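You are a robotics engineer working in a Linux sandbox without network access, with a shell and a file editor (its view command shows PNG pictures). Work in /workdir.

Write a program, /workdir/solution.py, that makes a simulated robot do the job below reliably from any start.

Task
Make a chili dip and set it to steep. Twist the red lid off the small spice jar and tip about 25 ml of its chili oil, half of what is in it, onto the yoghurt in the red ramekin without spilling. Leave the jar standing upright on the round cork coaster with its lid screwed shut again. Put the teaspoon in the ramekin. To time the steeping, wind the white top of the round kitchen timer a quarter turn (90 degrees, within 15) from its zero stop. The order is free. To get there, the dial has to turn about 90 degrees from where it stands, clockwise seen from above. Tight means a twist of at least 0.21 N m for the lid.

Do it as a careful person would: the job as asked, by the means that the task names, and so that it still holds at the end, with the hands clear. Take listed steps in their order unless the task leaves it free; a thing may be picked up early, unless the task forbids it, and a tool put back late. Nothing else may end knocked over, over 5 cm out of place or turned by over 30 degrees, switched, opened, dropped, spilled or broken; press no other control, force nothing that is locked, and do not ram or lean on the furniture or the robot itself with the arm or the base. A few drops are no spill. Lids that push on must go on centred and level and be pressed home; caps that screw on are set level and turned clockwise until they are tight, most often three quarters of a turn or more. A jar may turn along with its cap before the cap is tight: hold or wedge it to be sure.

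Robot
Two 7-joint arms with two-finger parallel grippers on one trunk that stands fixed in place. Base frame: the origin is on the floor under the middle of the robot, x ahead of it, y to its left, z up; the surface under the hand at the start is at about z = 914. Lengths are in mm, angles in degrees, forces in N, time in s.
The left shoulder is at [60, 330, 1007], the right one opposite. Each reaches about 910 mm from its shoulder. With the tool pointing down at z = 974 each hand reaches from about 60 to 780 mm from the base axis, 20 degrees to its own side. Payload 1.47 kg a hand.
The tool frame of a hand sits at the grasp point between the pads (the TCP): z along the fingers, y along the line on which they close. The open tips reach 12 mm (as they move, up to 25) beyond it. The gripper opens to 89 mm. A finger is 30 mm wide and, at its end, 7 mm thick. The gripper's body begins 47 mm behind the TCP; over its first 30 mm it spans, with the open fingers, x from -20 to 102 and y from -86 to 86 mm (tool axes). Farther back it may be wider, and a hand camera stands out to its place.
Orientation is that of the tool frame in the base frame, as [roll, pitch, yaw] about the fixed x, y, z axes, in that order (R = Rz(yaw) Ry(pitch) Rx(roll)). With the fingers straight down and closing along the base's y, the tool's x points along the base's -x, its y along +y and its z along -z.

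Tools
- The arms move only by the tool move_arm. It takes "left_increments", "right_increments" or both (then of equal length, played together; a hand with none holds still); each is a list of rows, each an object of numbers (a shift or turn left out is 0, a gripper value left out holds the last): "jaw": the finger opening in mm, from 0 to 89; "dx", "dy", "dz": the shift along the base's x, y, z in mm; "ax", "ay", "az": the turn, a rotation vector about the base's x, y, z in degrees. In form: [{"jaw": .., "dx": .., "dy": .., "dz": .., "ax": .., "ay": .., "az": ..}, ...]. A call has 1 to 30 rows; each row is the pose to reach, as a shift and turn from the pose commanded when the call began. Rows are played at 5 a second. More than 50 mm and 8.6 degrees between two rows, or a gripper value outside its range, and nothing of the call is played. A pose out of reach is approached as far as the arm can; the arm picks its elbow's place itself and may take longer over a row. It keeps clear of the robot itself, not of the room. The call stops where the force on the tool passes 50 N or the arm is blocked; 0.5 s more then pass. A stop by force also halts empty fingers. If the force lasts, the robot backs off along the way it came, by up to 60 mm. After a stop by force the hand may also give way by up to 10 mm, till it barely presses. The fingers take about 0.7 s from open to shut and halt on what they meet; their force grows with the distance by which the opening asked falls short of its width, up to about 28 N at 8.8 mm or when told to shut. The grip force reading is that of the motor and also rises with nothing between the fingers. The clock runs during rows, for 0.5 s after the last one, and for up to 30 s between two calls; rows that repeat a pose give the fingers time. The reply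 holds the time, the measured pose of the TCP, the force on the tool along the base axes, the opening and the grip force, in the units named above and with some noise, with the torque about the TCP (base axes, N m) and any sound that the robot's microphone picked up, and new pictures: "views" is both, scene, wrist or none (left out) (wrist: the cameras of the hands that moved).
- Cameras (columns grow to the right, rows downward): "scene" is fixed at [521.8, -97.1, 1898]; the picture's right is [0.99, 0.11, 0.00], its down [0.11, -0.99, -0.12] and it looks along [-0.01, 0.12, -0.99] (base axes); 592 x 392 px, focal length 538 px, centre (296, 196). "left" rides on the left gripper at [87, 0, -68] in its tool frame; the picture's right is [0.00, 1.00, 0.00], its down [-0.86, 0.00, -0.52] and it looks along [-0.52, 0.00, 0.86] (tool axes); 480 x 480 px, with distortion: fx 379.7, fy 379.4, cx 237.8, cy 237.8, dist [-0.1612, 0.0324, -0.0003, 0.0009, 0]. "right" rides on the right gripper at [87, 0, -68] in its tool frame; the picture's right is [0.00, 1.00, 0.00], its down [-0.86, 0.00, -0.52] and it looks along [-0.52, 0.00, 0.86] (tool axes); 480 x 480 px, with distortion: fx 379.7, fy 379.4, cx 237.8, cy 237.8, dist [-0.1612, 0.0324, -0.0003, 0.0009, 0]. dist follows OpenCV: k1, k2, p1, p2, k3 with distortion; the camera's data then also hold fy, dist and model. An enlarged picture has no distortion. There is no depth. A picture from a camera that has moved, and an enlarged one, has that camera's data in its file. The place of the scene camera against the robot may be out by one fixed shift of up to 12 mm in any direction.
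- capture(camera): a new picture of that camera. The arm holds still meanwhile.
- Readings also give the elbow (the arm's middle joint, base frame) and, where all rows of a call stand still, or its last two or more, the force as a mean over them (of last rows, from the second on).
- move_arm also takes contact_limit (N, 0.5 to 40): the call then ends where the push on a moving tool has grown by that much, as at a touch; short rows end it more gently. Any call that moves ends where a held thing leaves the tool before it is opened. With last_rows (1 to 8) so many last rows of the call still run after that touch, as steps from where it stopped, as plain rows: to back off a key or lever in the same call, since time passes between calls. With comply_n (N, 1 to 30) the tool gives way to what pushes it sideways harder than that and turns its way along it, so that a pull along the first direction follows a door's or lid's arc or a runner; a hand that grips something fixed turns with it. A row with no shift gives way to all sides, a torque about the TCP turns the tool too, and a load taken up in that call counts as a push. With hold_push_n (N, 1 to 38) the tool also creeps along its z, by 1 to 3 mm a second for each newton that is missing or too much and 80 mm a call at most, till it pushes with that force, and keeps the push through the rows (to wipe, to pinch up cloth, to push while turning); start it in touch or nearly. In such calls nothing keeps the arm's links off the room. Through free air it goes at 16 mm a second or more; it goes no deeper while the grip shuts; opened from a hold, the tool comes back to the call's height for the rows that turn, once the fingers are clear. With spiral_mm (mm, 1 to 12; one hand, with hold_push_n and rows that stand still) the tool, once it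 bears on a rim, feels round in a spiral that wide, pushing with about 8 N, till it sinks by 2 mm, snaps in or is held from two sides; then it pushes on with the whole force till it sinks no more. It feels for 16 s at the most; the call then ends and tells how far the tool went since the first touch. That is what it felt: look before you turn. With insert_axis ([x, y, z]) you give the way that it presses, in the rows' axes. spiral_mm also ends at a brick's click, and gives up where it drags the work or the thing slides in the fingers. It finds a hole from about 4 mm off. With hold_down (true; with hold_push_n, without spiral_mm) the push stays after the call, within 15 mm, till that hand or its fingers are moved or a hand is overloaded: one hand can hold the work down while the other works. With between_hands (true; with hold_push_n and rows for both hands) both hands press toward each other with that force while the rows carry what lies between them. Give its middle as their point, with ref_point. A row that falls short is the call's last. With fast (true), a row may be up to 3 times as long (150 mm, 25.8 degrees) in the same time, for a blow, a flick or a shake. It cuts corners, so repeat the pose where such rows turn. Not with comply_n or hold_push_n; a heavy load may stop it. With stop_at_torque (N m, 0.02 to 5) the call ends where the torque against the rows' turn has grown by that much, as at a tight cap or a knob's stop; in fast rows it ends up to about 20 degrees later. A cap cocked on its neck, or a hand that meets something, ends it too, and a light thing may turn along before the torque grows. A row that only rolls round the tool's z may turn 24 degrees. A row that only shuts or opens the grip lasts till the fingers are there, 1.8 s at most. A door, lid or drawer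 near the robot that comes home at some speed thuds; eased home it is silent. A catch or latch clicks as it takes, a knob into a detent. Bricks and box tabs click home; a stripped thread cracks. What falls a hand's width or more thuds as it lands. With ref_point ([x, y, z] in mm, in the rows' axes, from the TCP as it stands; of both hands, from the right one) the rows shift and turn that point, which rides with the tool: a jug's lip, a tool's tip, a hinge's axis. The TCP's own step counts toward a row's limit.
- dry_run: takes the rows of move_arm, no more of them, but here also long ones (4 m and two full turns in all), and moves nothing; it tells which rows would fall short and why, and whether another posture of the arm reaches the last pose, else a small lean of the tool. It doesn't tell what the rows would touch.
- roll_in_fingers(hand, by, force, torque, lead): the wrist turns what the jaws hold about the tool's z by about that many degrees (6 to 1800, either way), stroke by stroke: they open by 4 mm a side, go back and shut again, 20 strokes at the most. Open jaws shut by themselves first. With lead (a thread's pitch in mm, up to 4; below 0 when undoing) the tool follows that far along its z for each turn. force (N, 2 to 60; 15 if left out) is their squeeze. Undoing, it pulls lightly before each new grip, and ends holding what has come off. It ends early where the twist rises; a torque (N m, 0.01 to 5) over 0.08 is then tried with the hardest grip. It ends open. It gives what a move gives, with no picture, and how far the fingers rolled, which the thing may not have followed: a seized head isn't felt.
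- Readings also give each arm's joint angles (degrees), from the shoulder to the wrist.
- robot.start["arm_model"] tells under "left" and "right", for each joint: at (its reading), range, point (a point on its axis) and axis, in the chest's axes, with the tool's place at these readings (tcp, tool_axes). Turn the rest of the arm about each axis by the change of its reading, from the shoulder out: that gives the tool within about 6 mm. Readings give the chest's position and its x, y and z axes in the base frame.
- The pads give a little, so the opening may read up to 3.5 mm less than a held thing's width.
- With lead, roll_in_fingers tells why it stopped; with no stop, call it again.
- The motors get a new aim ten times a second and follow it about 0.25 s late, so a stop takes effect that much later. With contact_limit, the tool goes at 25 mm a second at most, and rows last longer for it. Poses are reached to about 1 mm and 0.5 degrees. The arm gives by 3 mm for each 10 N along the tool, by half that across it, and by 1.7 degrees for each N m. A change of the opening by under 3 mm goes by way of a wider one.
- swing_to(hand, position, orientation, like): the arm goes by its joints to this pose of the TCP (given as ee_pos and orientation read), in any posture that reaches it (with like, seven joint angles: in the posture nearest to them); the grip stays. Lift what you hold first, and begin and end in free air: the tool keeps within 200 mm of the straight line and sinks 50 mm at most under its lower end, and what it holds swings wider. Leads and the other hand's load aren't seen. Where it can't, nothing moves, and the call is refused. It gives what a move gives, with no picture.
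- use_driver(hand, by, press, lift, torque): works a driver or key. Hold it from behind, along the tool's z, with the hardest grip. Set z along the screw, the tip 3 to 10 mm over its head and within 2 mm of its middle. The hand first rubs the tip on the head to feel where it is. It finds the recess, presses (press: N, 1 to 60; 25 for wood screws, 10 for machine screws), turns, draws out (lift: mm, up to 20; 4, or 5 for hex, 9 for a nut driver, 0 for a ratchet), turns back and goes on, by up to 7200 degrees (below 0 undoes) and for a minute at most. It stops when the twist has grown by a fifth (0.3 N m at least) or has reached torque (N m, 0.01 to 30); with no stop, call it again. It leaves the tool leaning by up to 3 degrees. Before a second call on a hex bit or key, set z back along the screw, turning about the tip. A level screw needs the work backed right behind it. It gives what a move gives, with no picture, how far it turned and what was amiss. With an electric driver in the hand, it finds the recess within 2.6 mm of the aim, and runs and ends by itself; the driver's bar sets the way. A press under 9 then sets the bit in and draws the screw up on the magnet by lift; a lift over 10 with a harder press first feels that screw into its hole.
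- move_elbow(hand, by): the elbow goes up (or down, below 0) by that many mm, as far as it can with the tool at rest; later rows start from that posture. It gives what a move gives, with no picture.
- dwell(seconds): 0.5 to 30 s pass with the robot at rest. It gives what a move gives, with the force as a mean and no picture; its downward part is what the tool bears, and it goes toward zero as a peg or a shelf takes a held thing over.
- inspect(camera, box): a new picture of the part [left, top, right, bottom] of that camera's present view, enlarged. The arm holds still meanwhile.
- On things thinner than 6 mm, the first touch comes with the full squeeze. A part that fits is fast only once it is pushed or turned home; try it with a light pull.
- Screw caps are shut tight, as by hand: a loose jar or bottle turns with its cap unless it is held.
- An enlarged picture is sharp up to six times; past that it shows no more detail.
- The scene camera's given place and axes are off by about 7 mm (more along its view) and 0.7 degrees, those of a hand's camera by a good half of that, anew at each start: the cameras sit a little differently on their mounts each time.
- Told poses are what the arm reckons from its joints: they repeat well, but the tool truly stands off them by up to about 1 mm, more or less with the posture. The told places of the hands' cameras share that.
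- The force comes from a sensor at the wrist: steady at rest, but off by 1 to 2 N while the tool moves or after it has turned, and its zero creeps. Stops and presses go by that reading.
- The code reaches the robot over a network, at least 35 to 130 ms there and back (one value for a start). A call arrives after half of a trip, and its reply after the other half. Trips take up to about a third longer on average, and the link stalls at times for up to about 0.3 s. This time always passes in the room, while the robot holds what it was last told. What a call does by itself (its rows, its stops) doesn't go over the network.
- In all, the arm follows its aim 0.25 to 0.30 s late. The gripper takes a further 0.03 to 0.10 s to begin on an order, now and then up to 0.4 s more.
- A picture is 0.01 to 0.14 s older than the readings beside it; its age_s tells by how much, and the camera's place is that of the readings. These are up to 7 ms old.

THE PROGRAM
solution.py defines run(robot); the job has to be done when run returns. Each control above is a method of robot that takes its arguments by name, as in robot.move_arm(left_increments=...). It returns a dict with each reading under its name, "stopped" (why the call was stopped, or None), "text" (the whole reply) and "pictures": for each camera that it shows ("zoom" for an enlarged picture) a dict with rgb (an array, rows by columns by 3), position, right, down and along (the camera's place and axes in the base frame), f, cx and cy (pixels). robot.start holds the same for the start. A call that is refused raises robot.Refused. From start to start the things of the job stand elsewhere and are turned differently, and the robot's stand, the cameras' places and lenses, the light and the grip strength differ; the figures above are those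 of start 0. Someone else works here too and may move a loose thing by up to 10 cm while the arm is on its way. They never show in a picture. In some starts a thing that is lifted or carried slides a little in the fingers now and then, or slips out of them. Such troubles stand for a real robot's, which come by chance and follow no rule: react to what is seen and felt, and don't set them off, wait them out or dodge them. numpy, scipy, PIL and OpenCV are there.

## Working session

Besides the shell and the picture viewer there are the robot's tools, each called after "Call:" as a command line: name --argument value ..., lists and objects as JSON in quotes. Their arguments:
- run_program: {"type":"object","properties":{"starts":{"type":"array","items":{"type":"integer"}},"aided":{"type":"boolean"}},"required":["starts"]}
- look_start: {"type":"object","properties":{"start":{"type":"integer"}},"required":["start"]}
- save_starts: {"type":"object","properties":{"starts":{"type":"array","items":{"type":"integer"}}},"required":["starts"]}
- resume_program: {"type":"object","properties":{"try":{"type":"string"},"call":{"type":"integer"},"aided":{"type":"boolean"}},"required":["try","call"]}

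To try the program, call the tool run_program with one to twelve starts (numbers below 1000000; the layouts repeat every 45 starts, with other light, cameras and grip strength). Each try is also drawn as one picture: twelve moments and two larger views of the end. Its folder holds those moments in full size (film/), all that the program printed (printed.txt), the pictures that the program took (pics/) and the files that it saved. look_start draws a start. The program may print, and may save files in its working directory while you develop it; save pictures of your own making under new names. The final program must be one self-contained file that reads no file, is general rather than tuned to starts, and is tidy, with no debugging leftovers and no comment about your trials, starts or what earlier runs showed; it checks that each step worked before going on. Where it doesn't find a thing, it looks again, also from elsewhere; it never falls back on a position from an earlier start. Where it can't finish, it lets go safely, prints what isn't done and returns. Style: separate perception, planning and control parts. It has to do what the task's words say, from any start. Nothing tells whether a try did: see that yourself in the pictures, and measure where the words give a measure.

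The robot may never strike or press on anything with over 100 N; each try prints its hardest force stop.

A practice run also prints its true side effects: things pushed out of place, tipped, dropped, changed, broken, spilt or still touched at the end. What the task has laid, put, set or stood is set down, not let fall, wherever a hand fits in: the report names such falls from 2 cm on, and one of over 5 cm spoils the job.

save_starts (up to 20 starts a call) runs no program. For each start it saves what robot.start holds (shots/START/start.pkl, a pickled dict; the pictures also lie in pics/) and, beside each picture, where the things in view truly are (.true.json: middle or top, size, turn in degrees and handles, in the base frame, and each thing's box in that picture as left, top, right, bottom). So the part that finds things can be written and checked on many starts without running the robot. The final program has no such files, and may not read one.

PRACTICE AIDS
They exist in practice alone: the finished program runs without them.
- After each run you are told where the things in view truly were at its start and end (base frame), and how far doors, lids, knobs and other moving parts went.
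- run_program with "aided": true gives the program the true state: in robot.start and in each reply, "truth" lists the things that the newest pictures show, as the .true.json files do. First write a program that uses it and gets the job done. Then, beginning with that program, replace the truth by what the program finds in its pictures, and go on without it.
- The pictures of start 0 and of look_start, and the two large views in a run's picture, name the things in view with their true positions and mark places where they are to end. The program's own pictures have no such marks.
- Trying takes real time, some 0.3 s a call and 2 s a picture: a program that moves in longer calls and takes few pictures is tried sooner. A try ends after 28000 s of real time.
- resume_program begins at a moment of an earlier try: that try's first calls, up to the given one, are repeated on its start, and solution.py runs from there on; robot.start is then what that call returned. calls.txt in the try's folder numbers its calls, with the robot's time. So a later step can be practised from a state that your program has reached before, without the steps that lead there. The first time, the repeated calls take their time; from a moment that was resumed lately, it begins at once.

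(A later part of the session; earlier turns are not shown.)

View /workdir/view/scenes0.png

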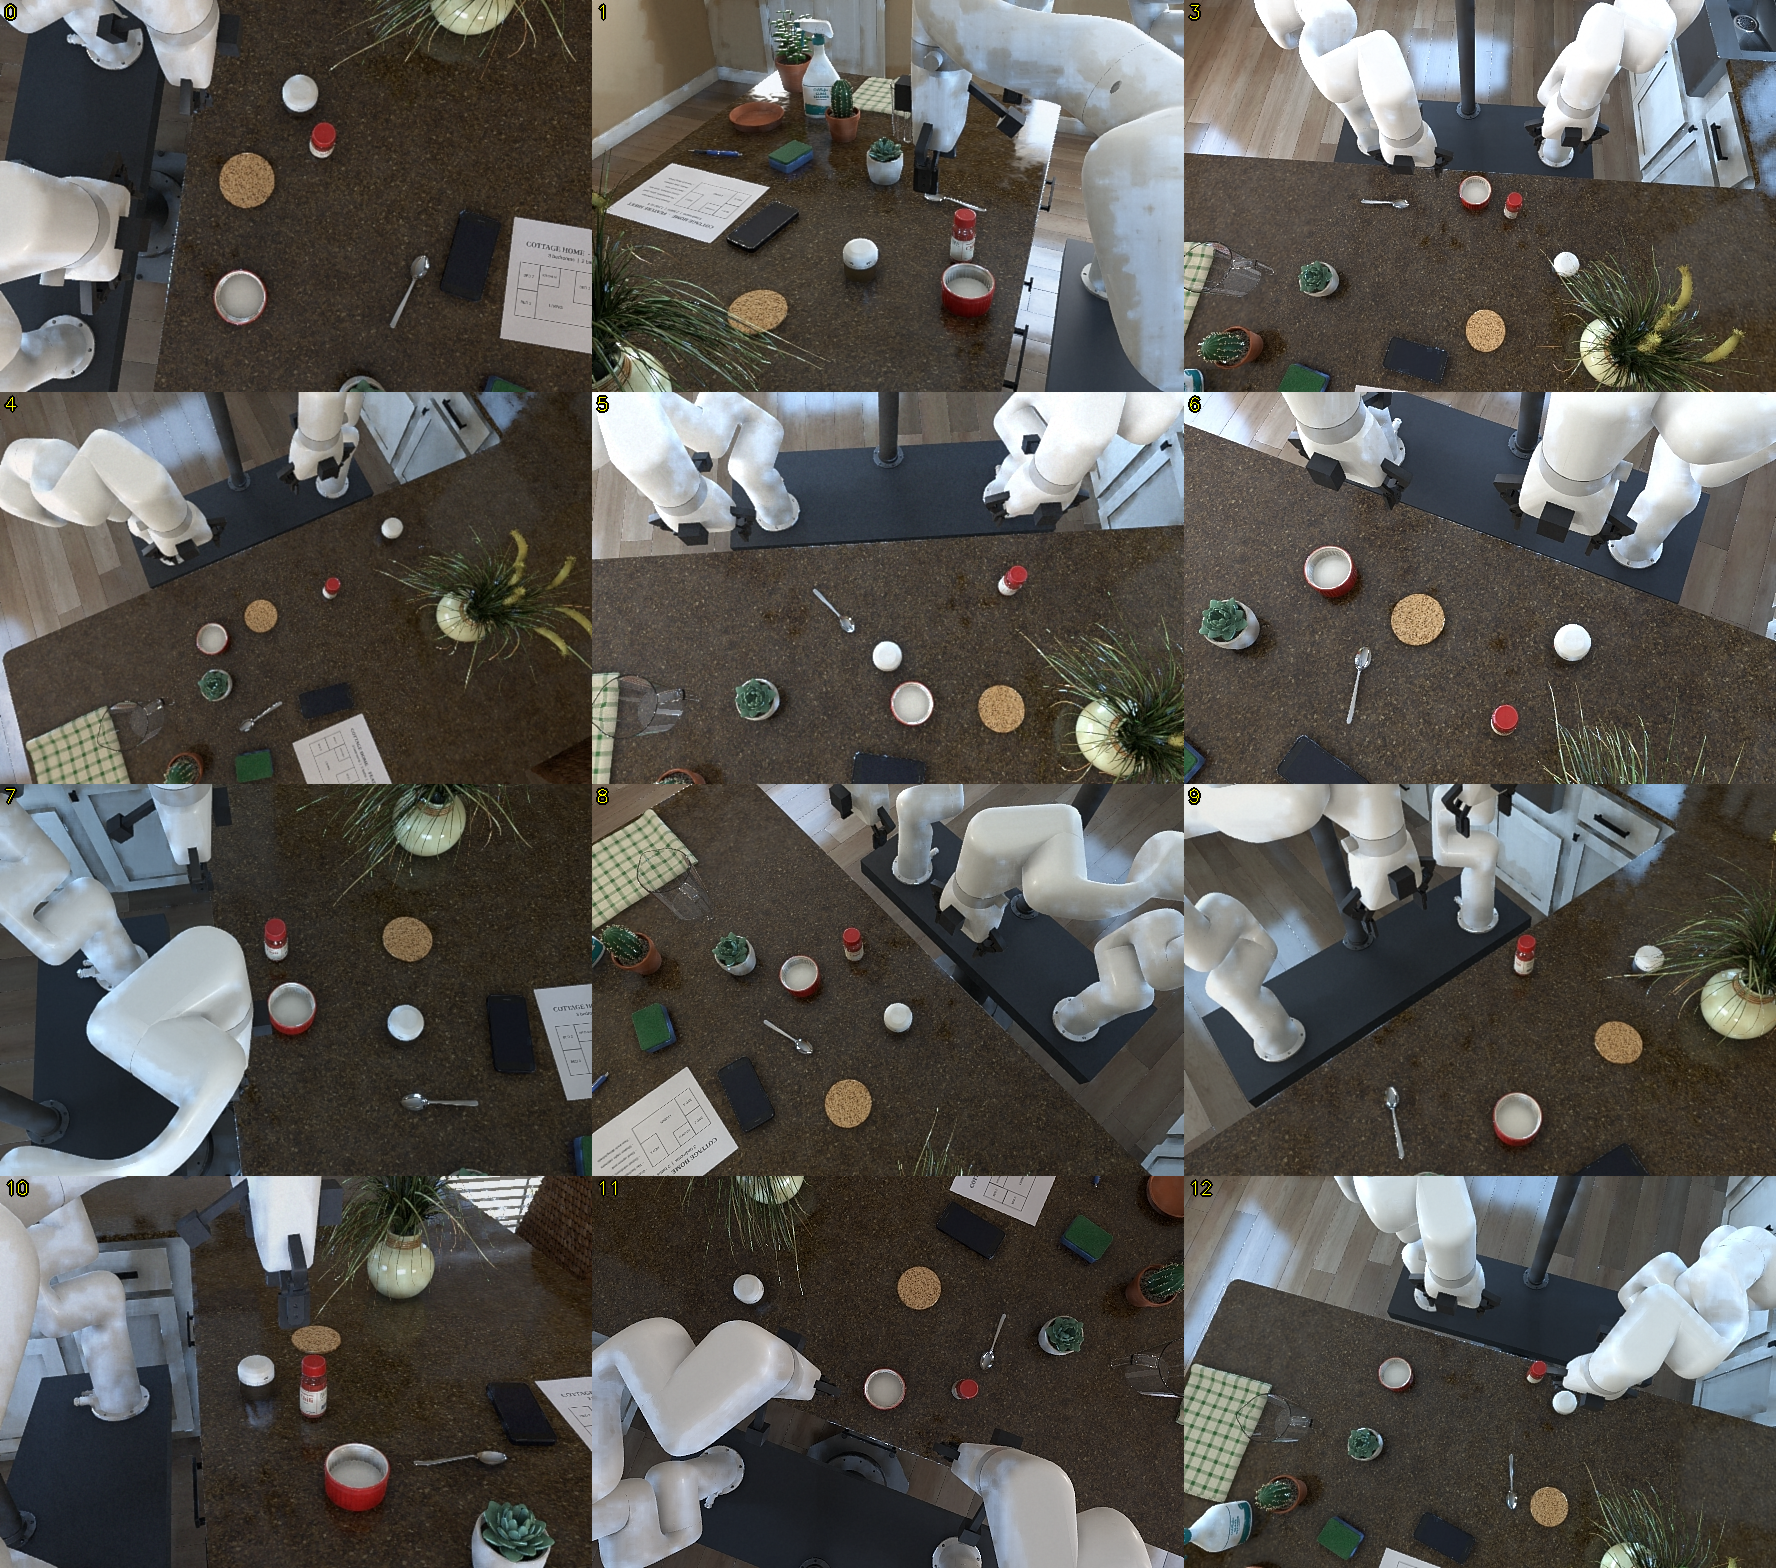

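View /workdir/view/scenes1.png

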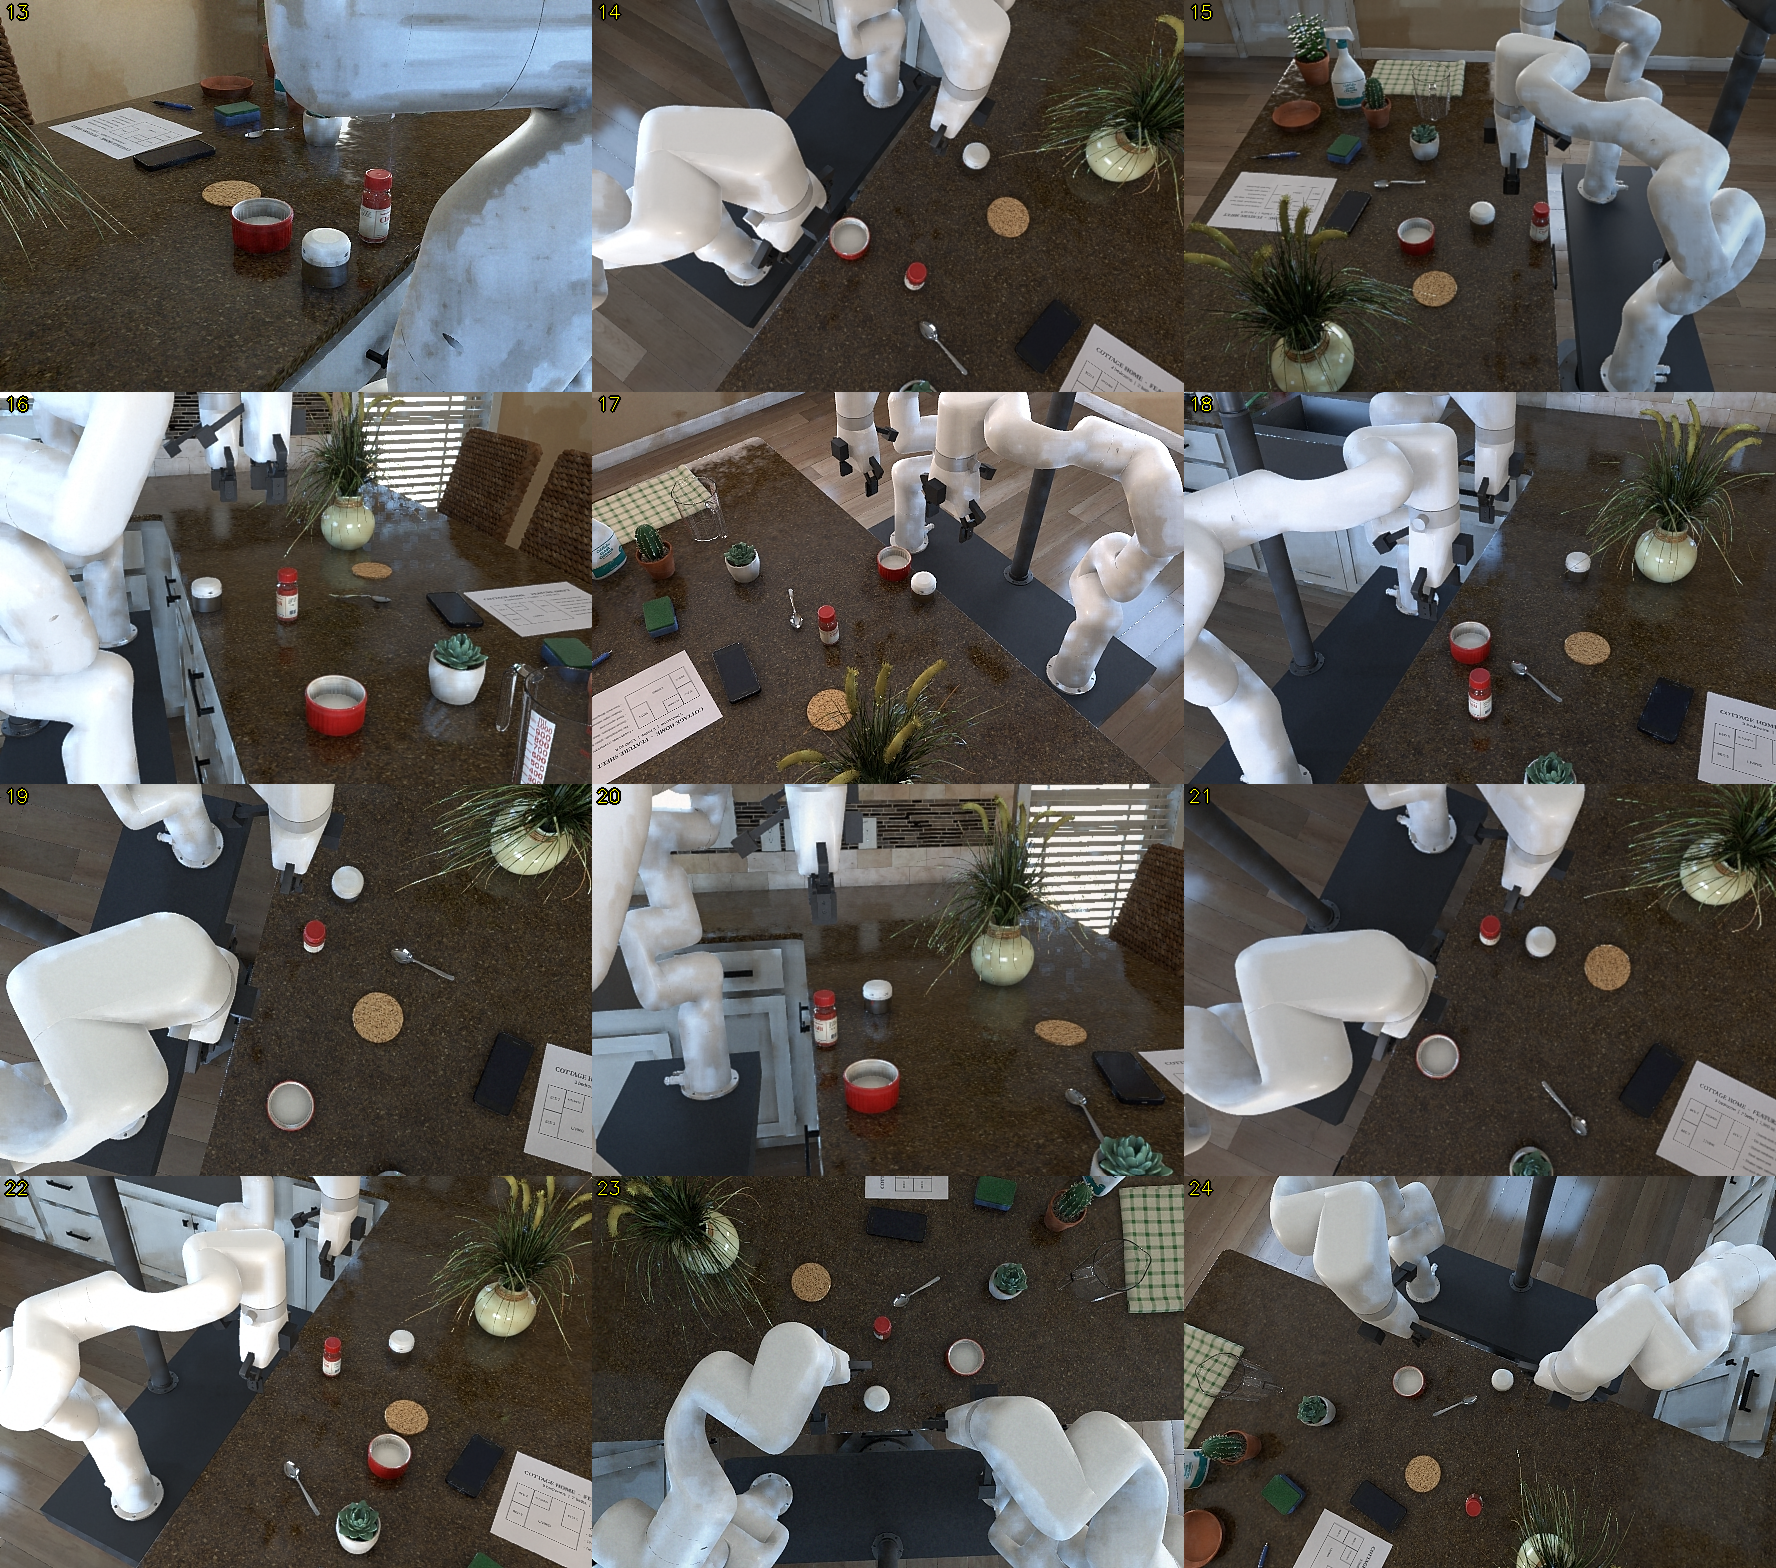

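View /workdir/view/scenes2.png

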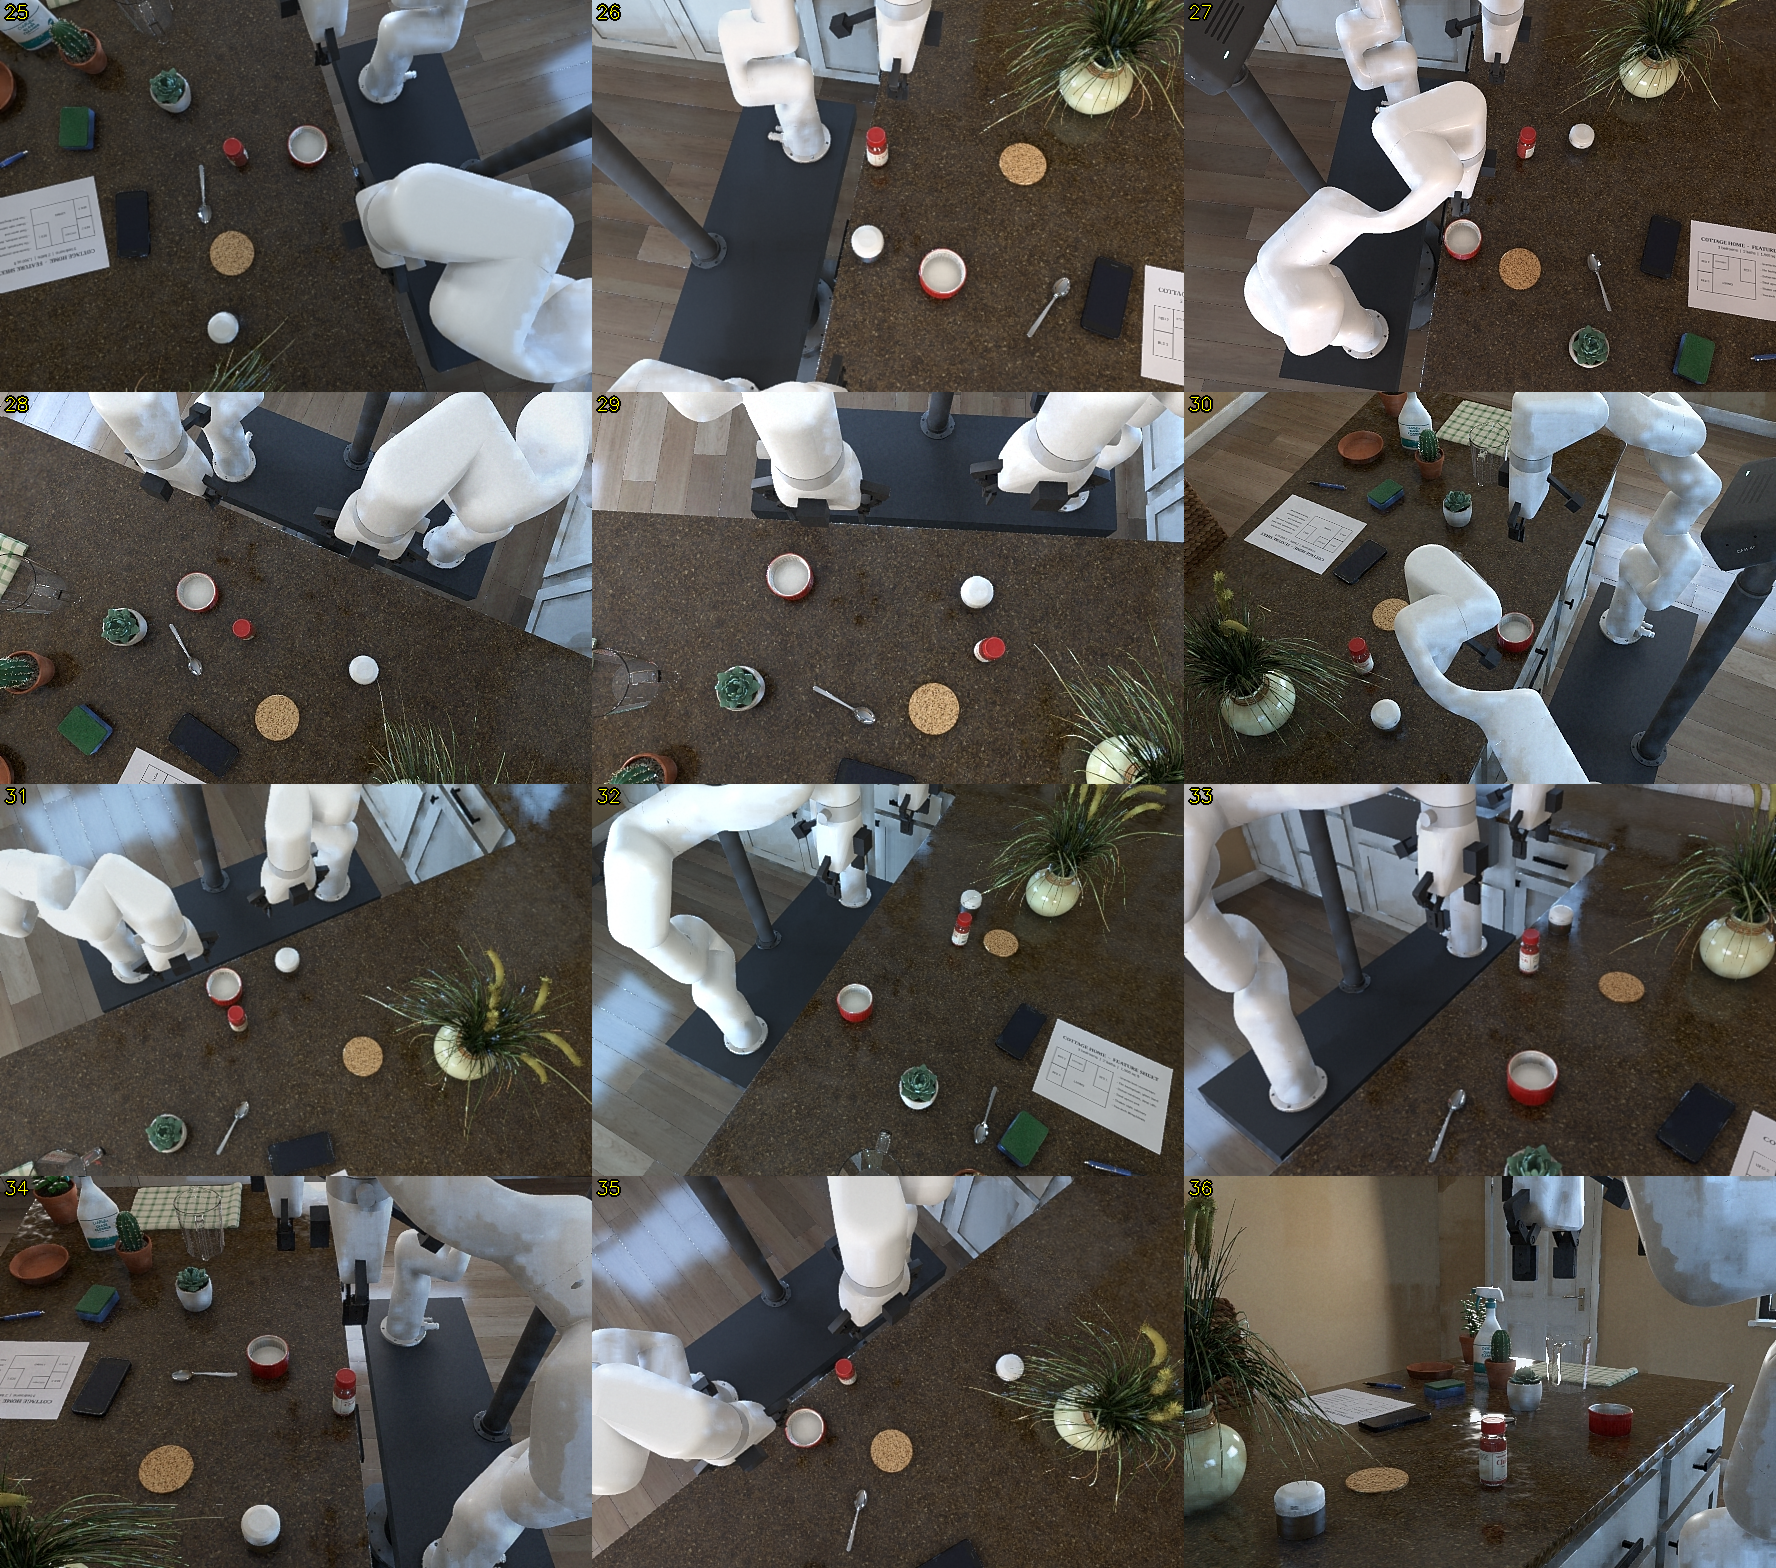

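View /workdir/view/scenes3.png

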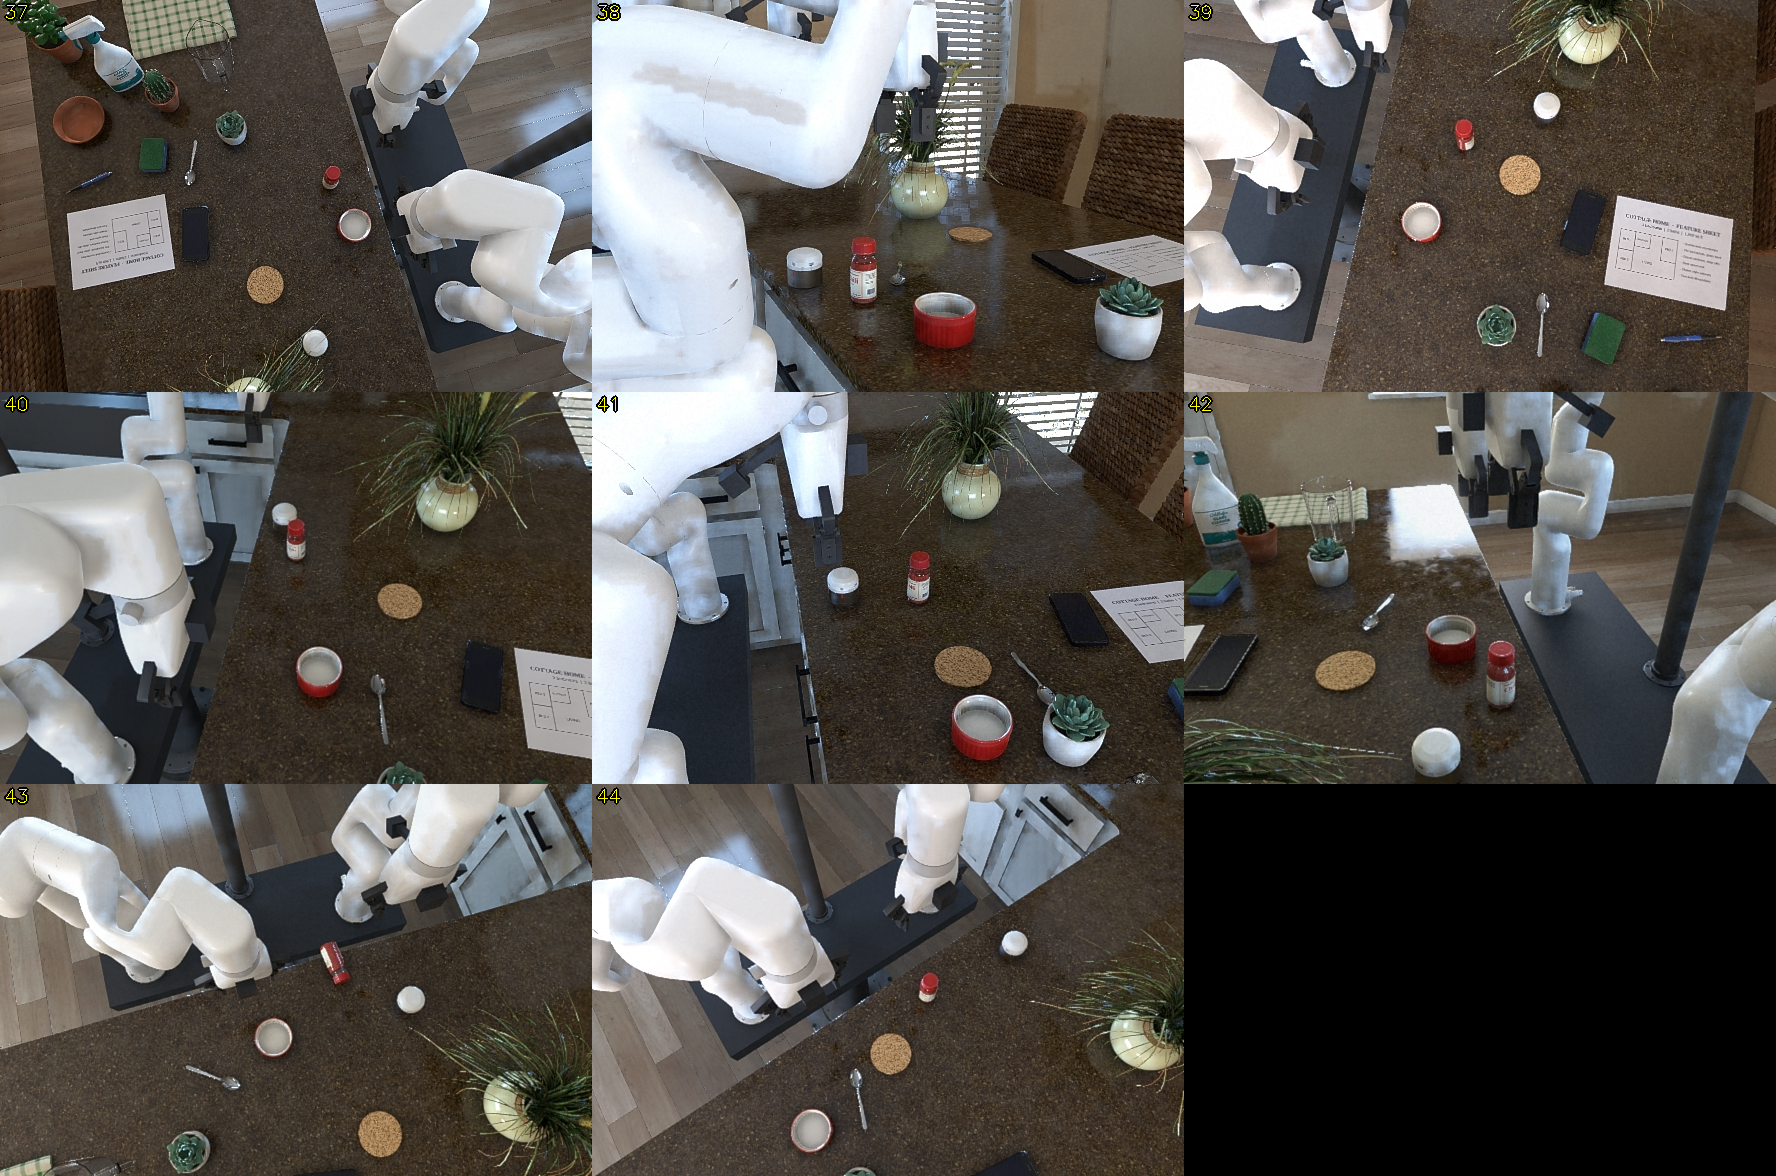

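Call:
look_start --start 43

```text
t: 0.0
left_ee_pos: [296.2, 256.2, 1295.4]
left_orientation: [180.0, 0.0, -179.8]
left_ft_force: [0.0, 0.0, 0.0]
left_ft_torque: [0.0, 0.0, 0.0]
left_gripper_width: 88.7
left_finger_force: 0.0
left_joint angles: [70.9, -31.0, -24.8, 82.1, -15.5, 125.5, -139.7]
left_elbow: [44.9, 441.0, 1283.2]
right_ee_pos: [318.1, -41.5, 1171.7]
right_orientation: [180.0, 0.0, 179.9]
right_ft_force: [0.0, 0.0, 0.0]
right_ft_torque: [0.0, 0.0, 0.0]
right_gripper_width: 88.7
right_finger_force: 0.2
right_joint angles: [41.5, -14.3, 5.4, 98.0, 1.3, 96.2, -133.0]
right_elbow: [40.2, -341.0, 1303.9]
chest position: [-0.0, 0.0, 1007.0]
chest axes: [[1.0, 0.0, 0.0], [0.0, 1.0, 0.0], [0.0, 0.0, 1.0]]
pictures: runs/004_start43/pics/000_scene.png, runs/004_start43/pics/000_right.png, runs/004_start43/pics/000_left.png
```

Call:
save_starts --starts '[88,133,178,92,60,61,62,63,64,65,66,67,68,69,70,71,72,73,74,75]'

```text
shots/88: start.pkl, pics/000_scene.true.json, pics/000_right.true.json, pics/000_left.true.json
shots/133: start.pkl, pics/000_scene.true.json, pics/000_right.true.json, pics/000_left.true.json
shots/178: start.pkl, pics/000_scene.true.json, pics/000_right.true.json, pics/000_left.true.json
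start 92: the simulator could not run this start; take another
shots/60: start.pkl, pics/000_scene.true.json, pics/000_right.true.json, pics/000_left.true.json
shots/61: start.pkl, pics/000_scene.true.json, pics/000_right.true.json, pics/000_left.true.json
shots/62: start.pkl, pics/000_scene.true.json, pics/000_right.true.json, pics/000_left.true.json
shots/63: start.pkl, pics/000_scene.true.json, pics/000_right.true.json, pics/000_left.true.json
shots/64: start.pkl, pics/000_scene.true.json, pics/000_right.true.json, pics/000_left.true.json
shots/65: start.pkl, pics/000_scene.true.json, pics/000_right.true.json, pics/000_left.true.json
shots/66: start.pkl, pics/000_scene.true.json, pics/000_right.true.json, pics/000_left.true.json
shots/67: start.pkl, pics/000_scene.true.json, pics/000_right.true.json, pics/000_left.true.json
shots/68: start.pkl, pics/000_scene.true.json, pics/000_right.true.json, pics/000_left.true.json
shots/69: start.pkl, pics/000_scene.true.json, pics/000_right.true.json, pics/000_left.true.json
shots/70: start.pkl, pics/000_scene.true.json, pics/000_right.true.json, pics/000_left.true.json
shots/71: start.pkl, pics/000_scene.true.json, pics/000_right.true.json, pics/000_left.true.json
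shots/72: start.pkl, pics/000_scene.true.json, pics/000_right.true.json, pics/000_left.true.json
shots/73: start.pkl, pics/000_scene.true.json, pics/000_right.true.json, pics/000_left.true.json
shots/74: start.pkl, pics/000_scene.true.json, pics/000_right.true.json, pics/000_left.true.json
shots/75: start.pkl, pics/000_scene.true.json, pics/000_right.true.json, pics/000_left.true.json
```

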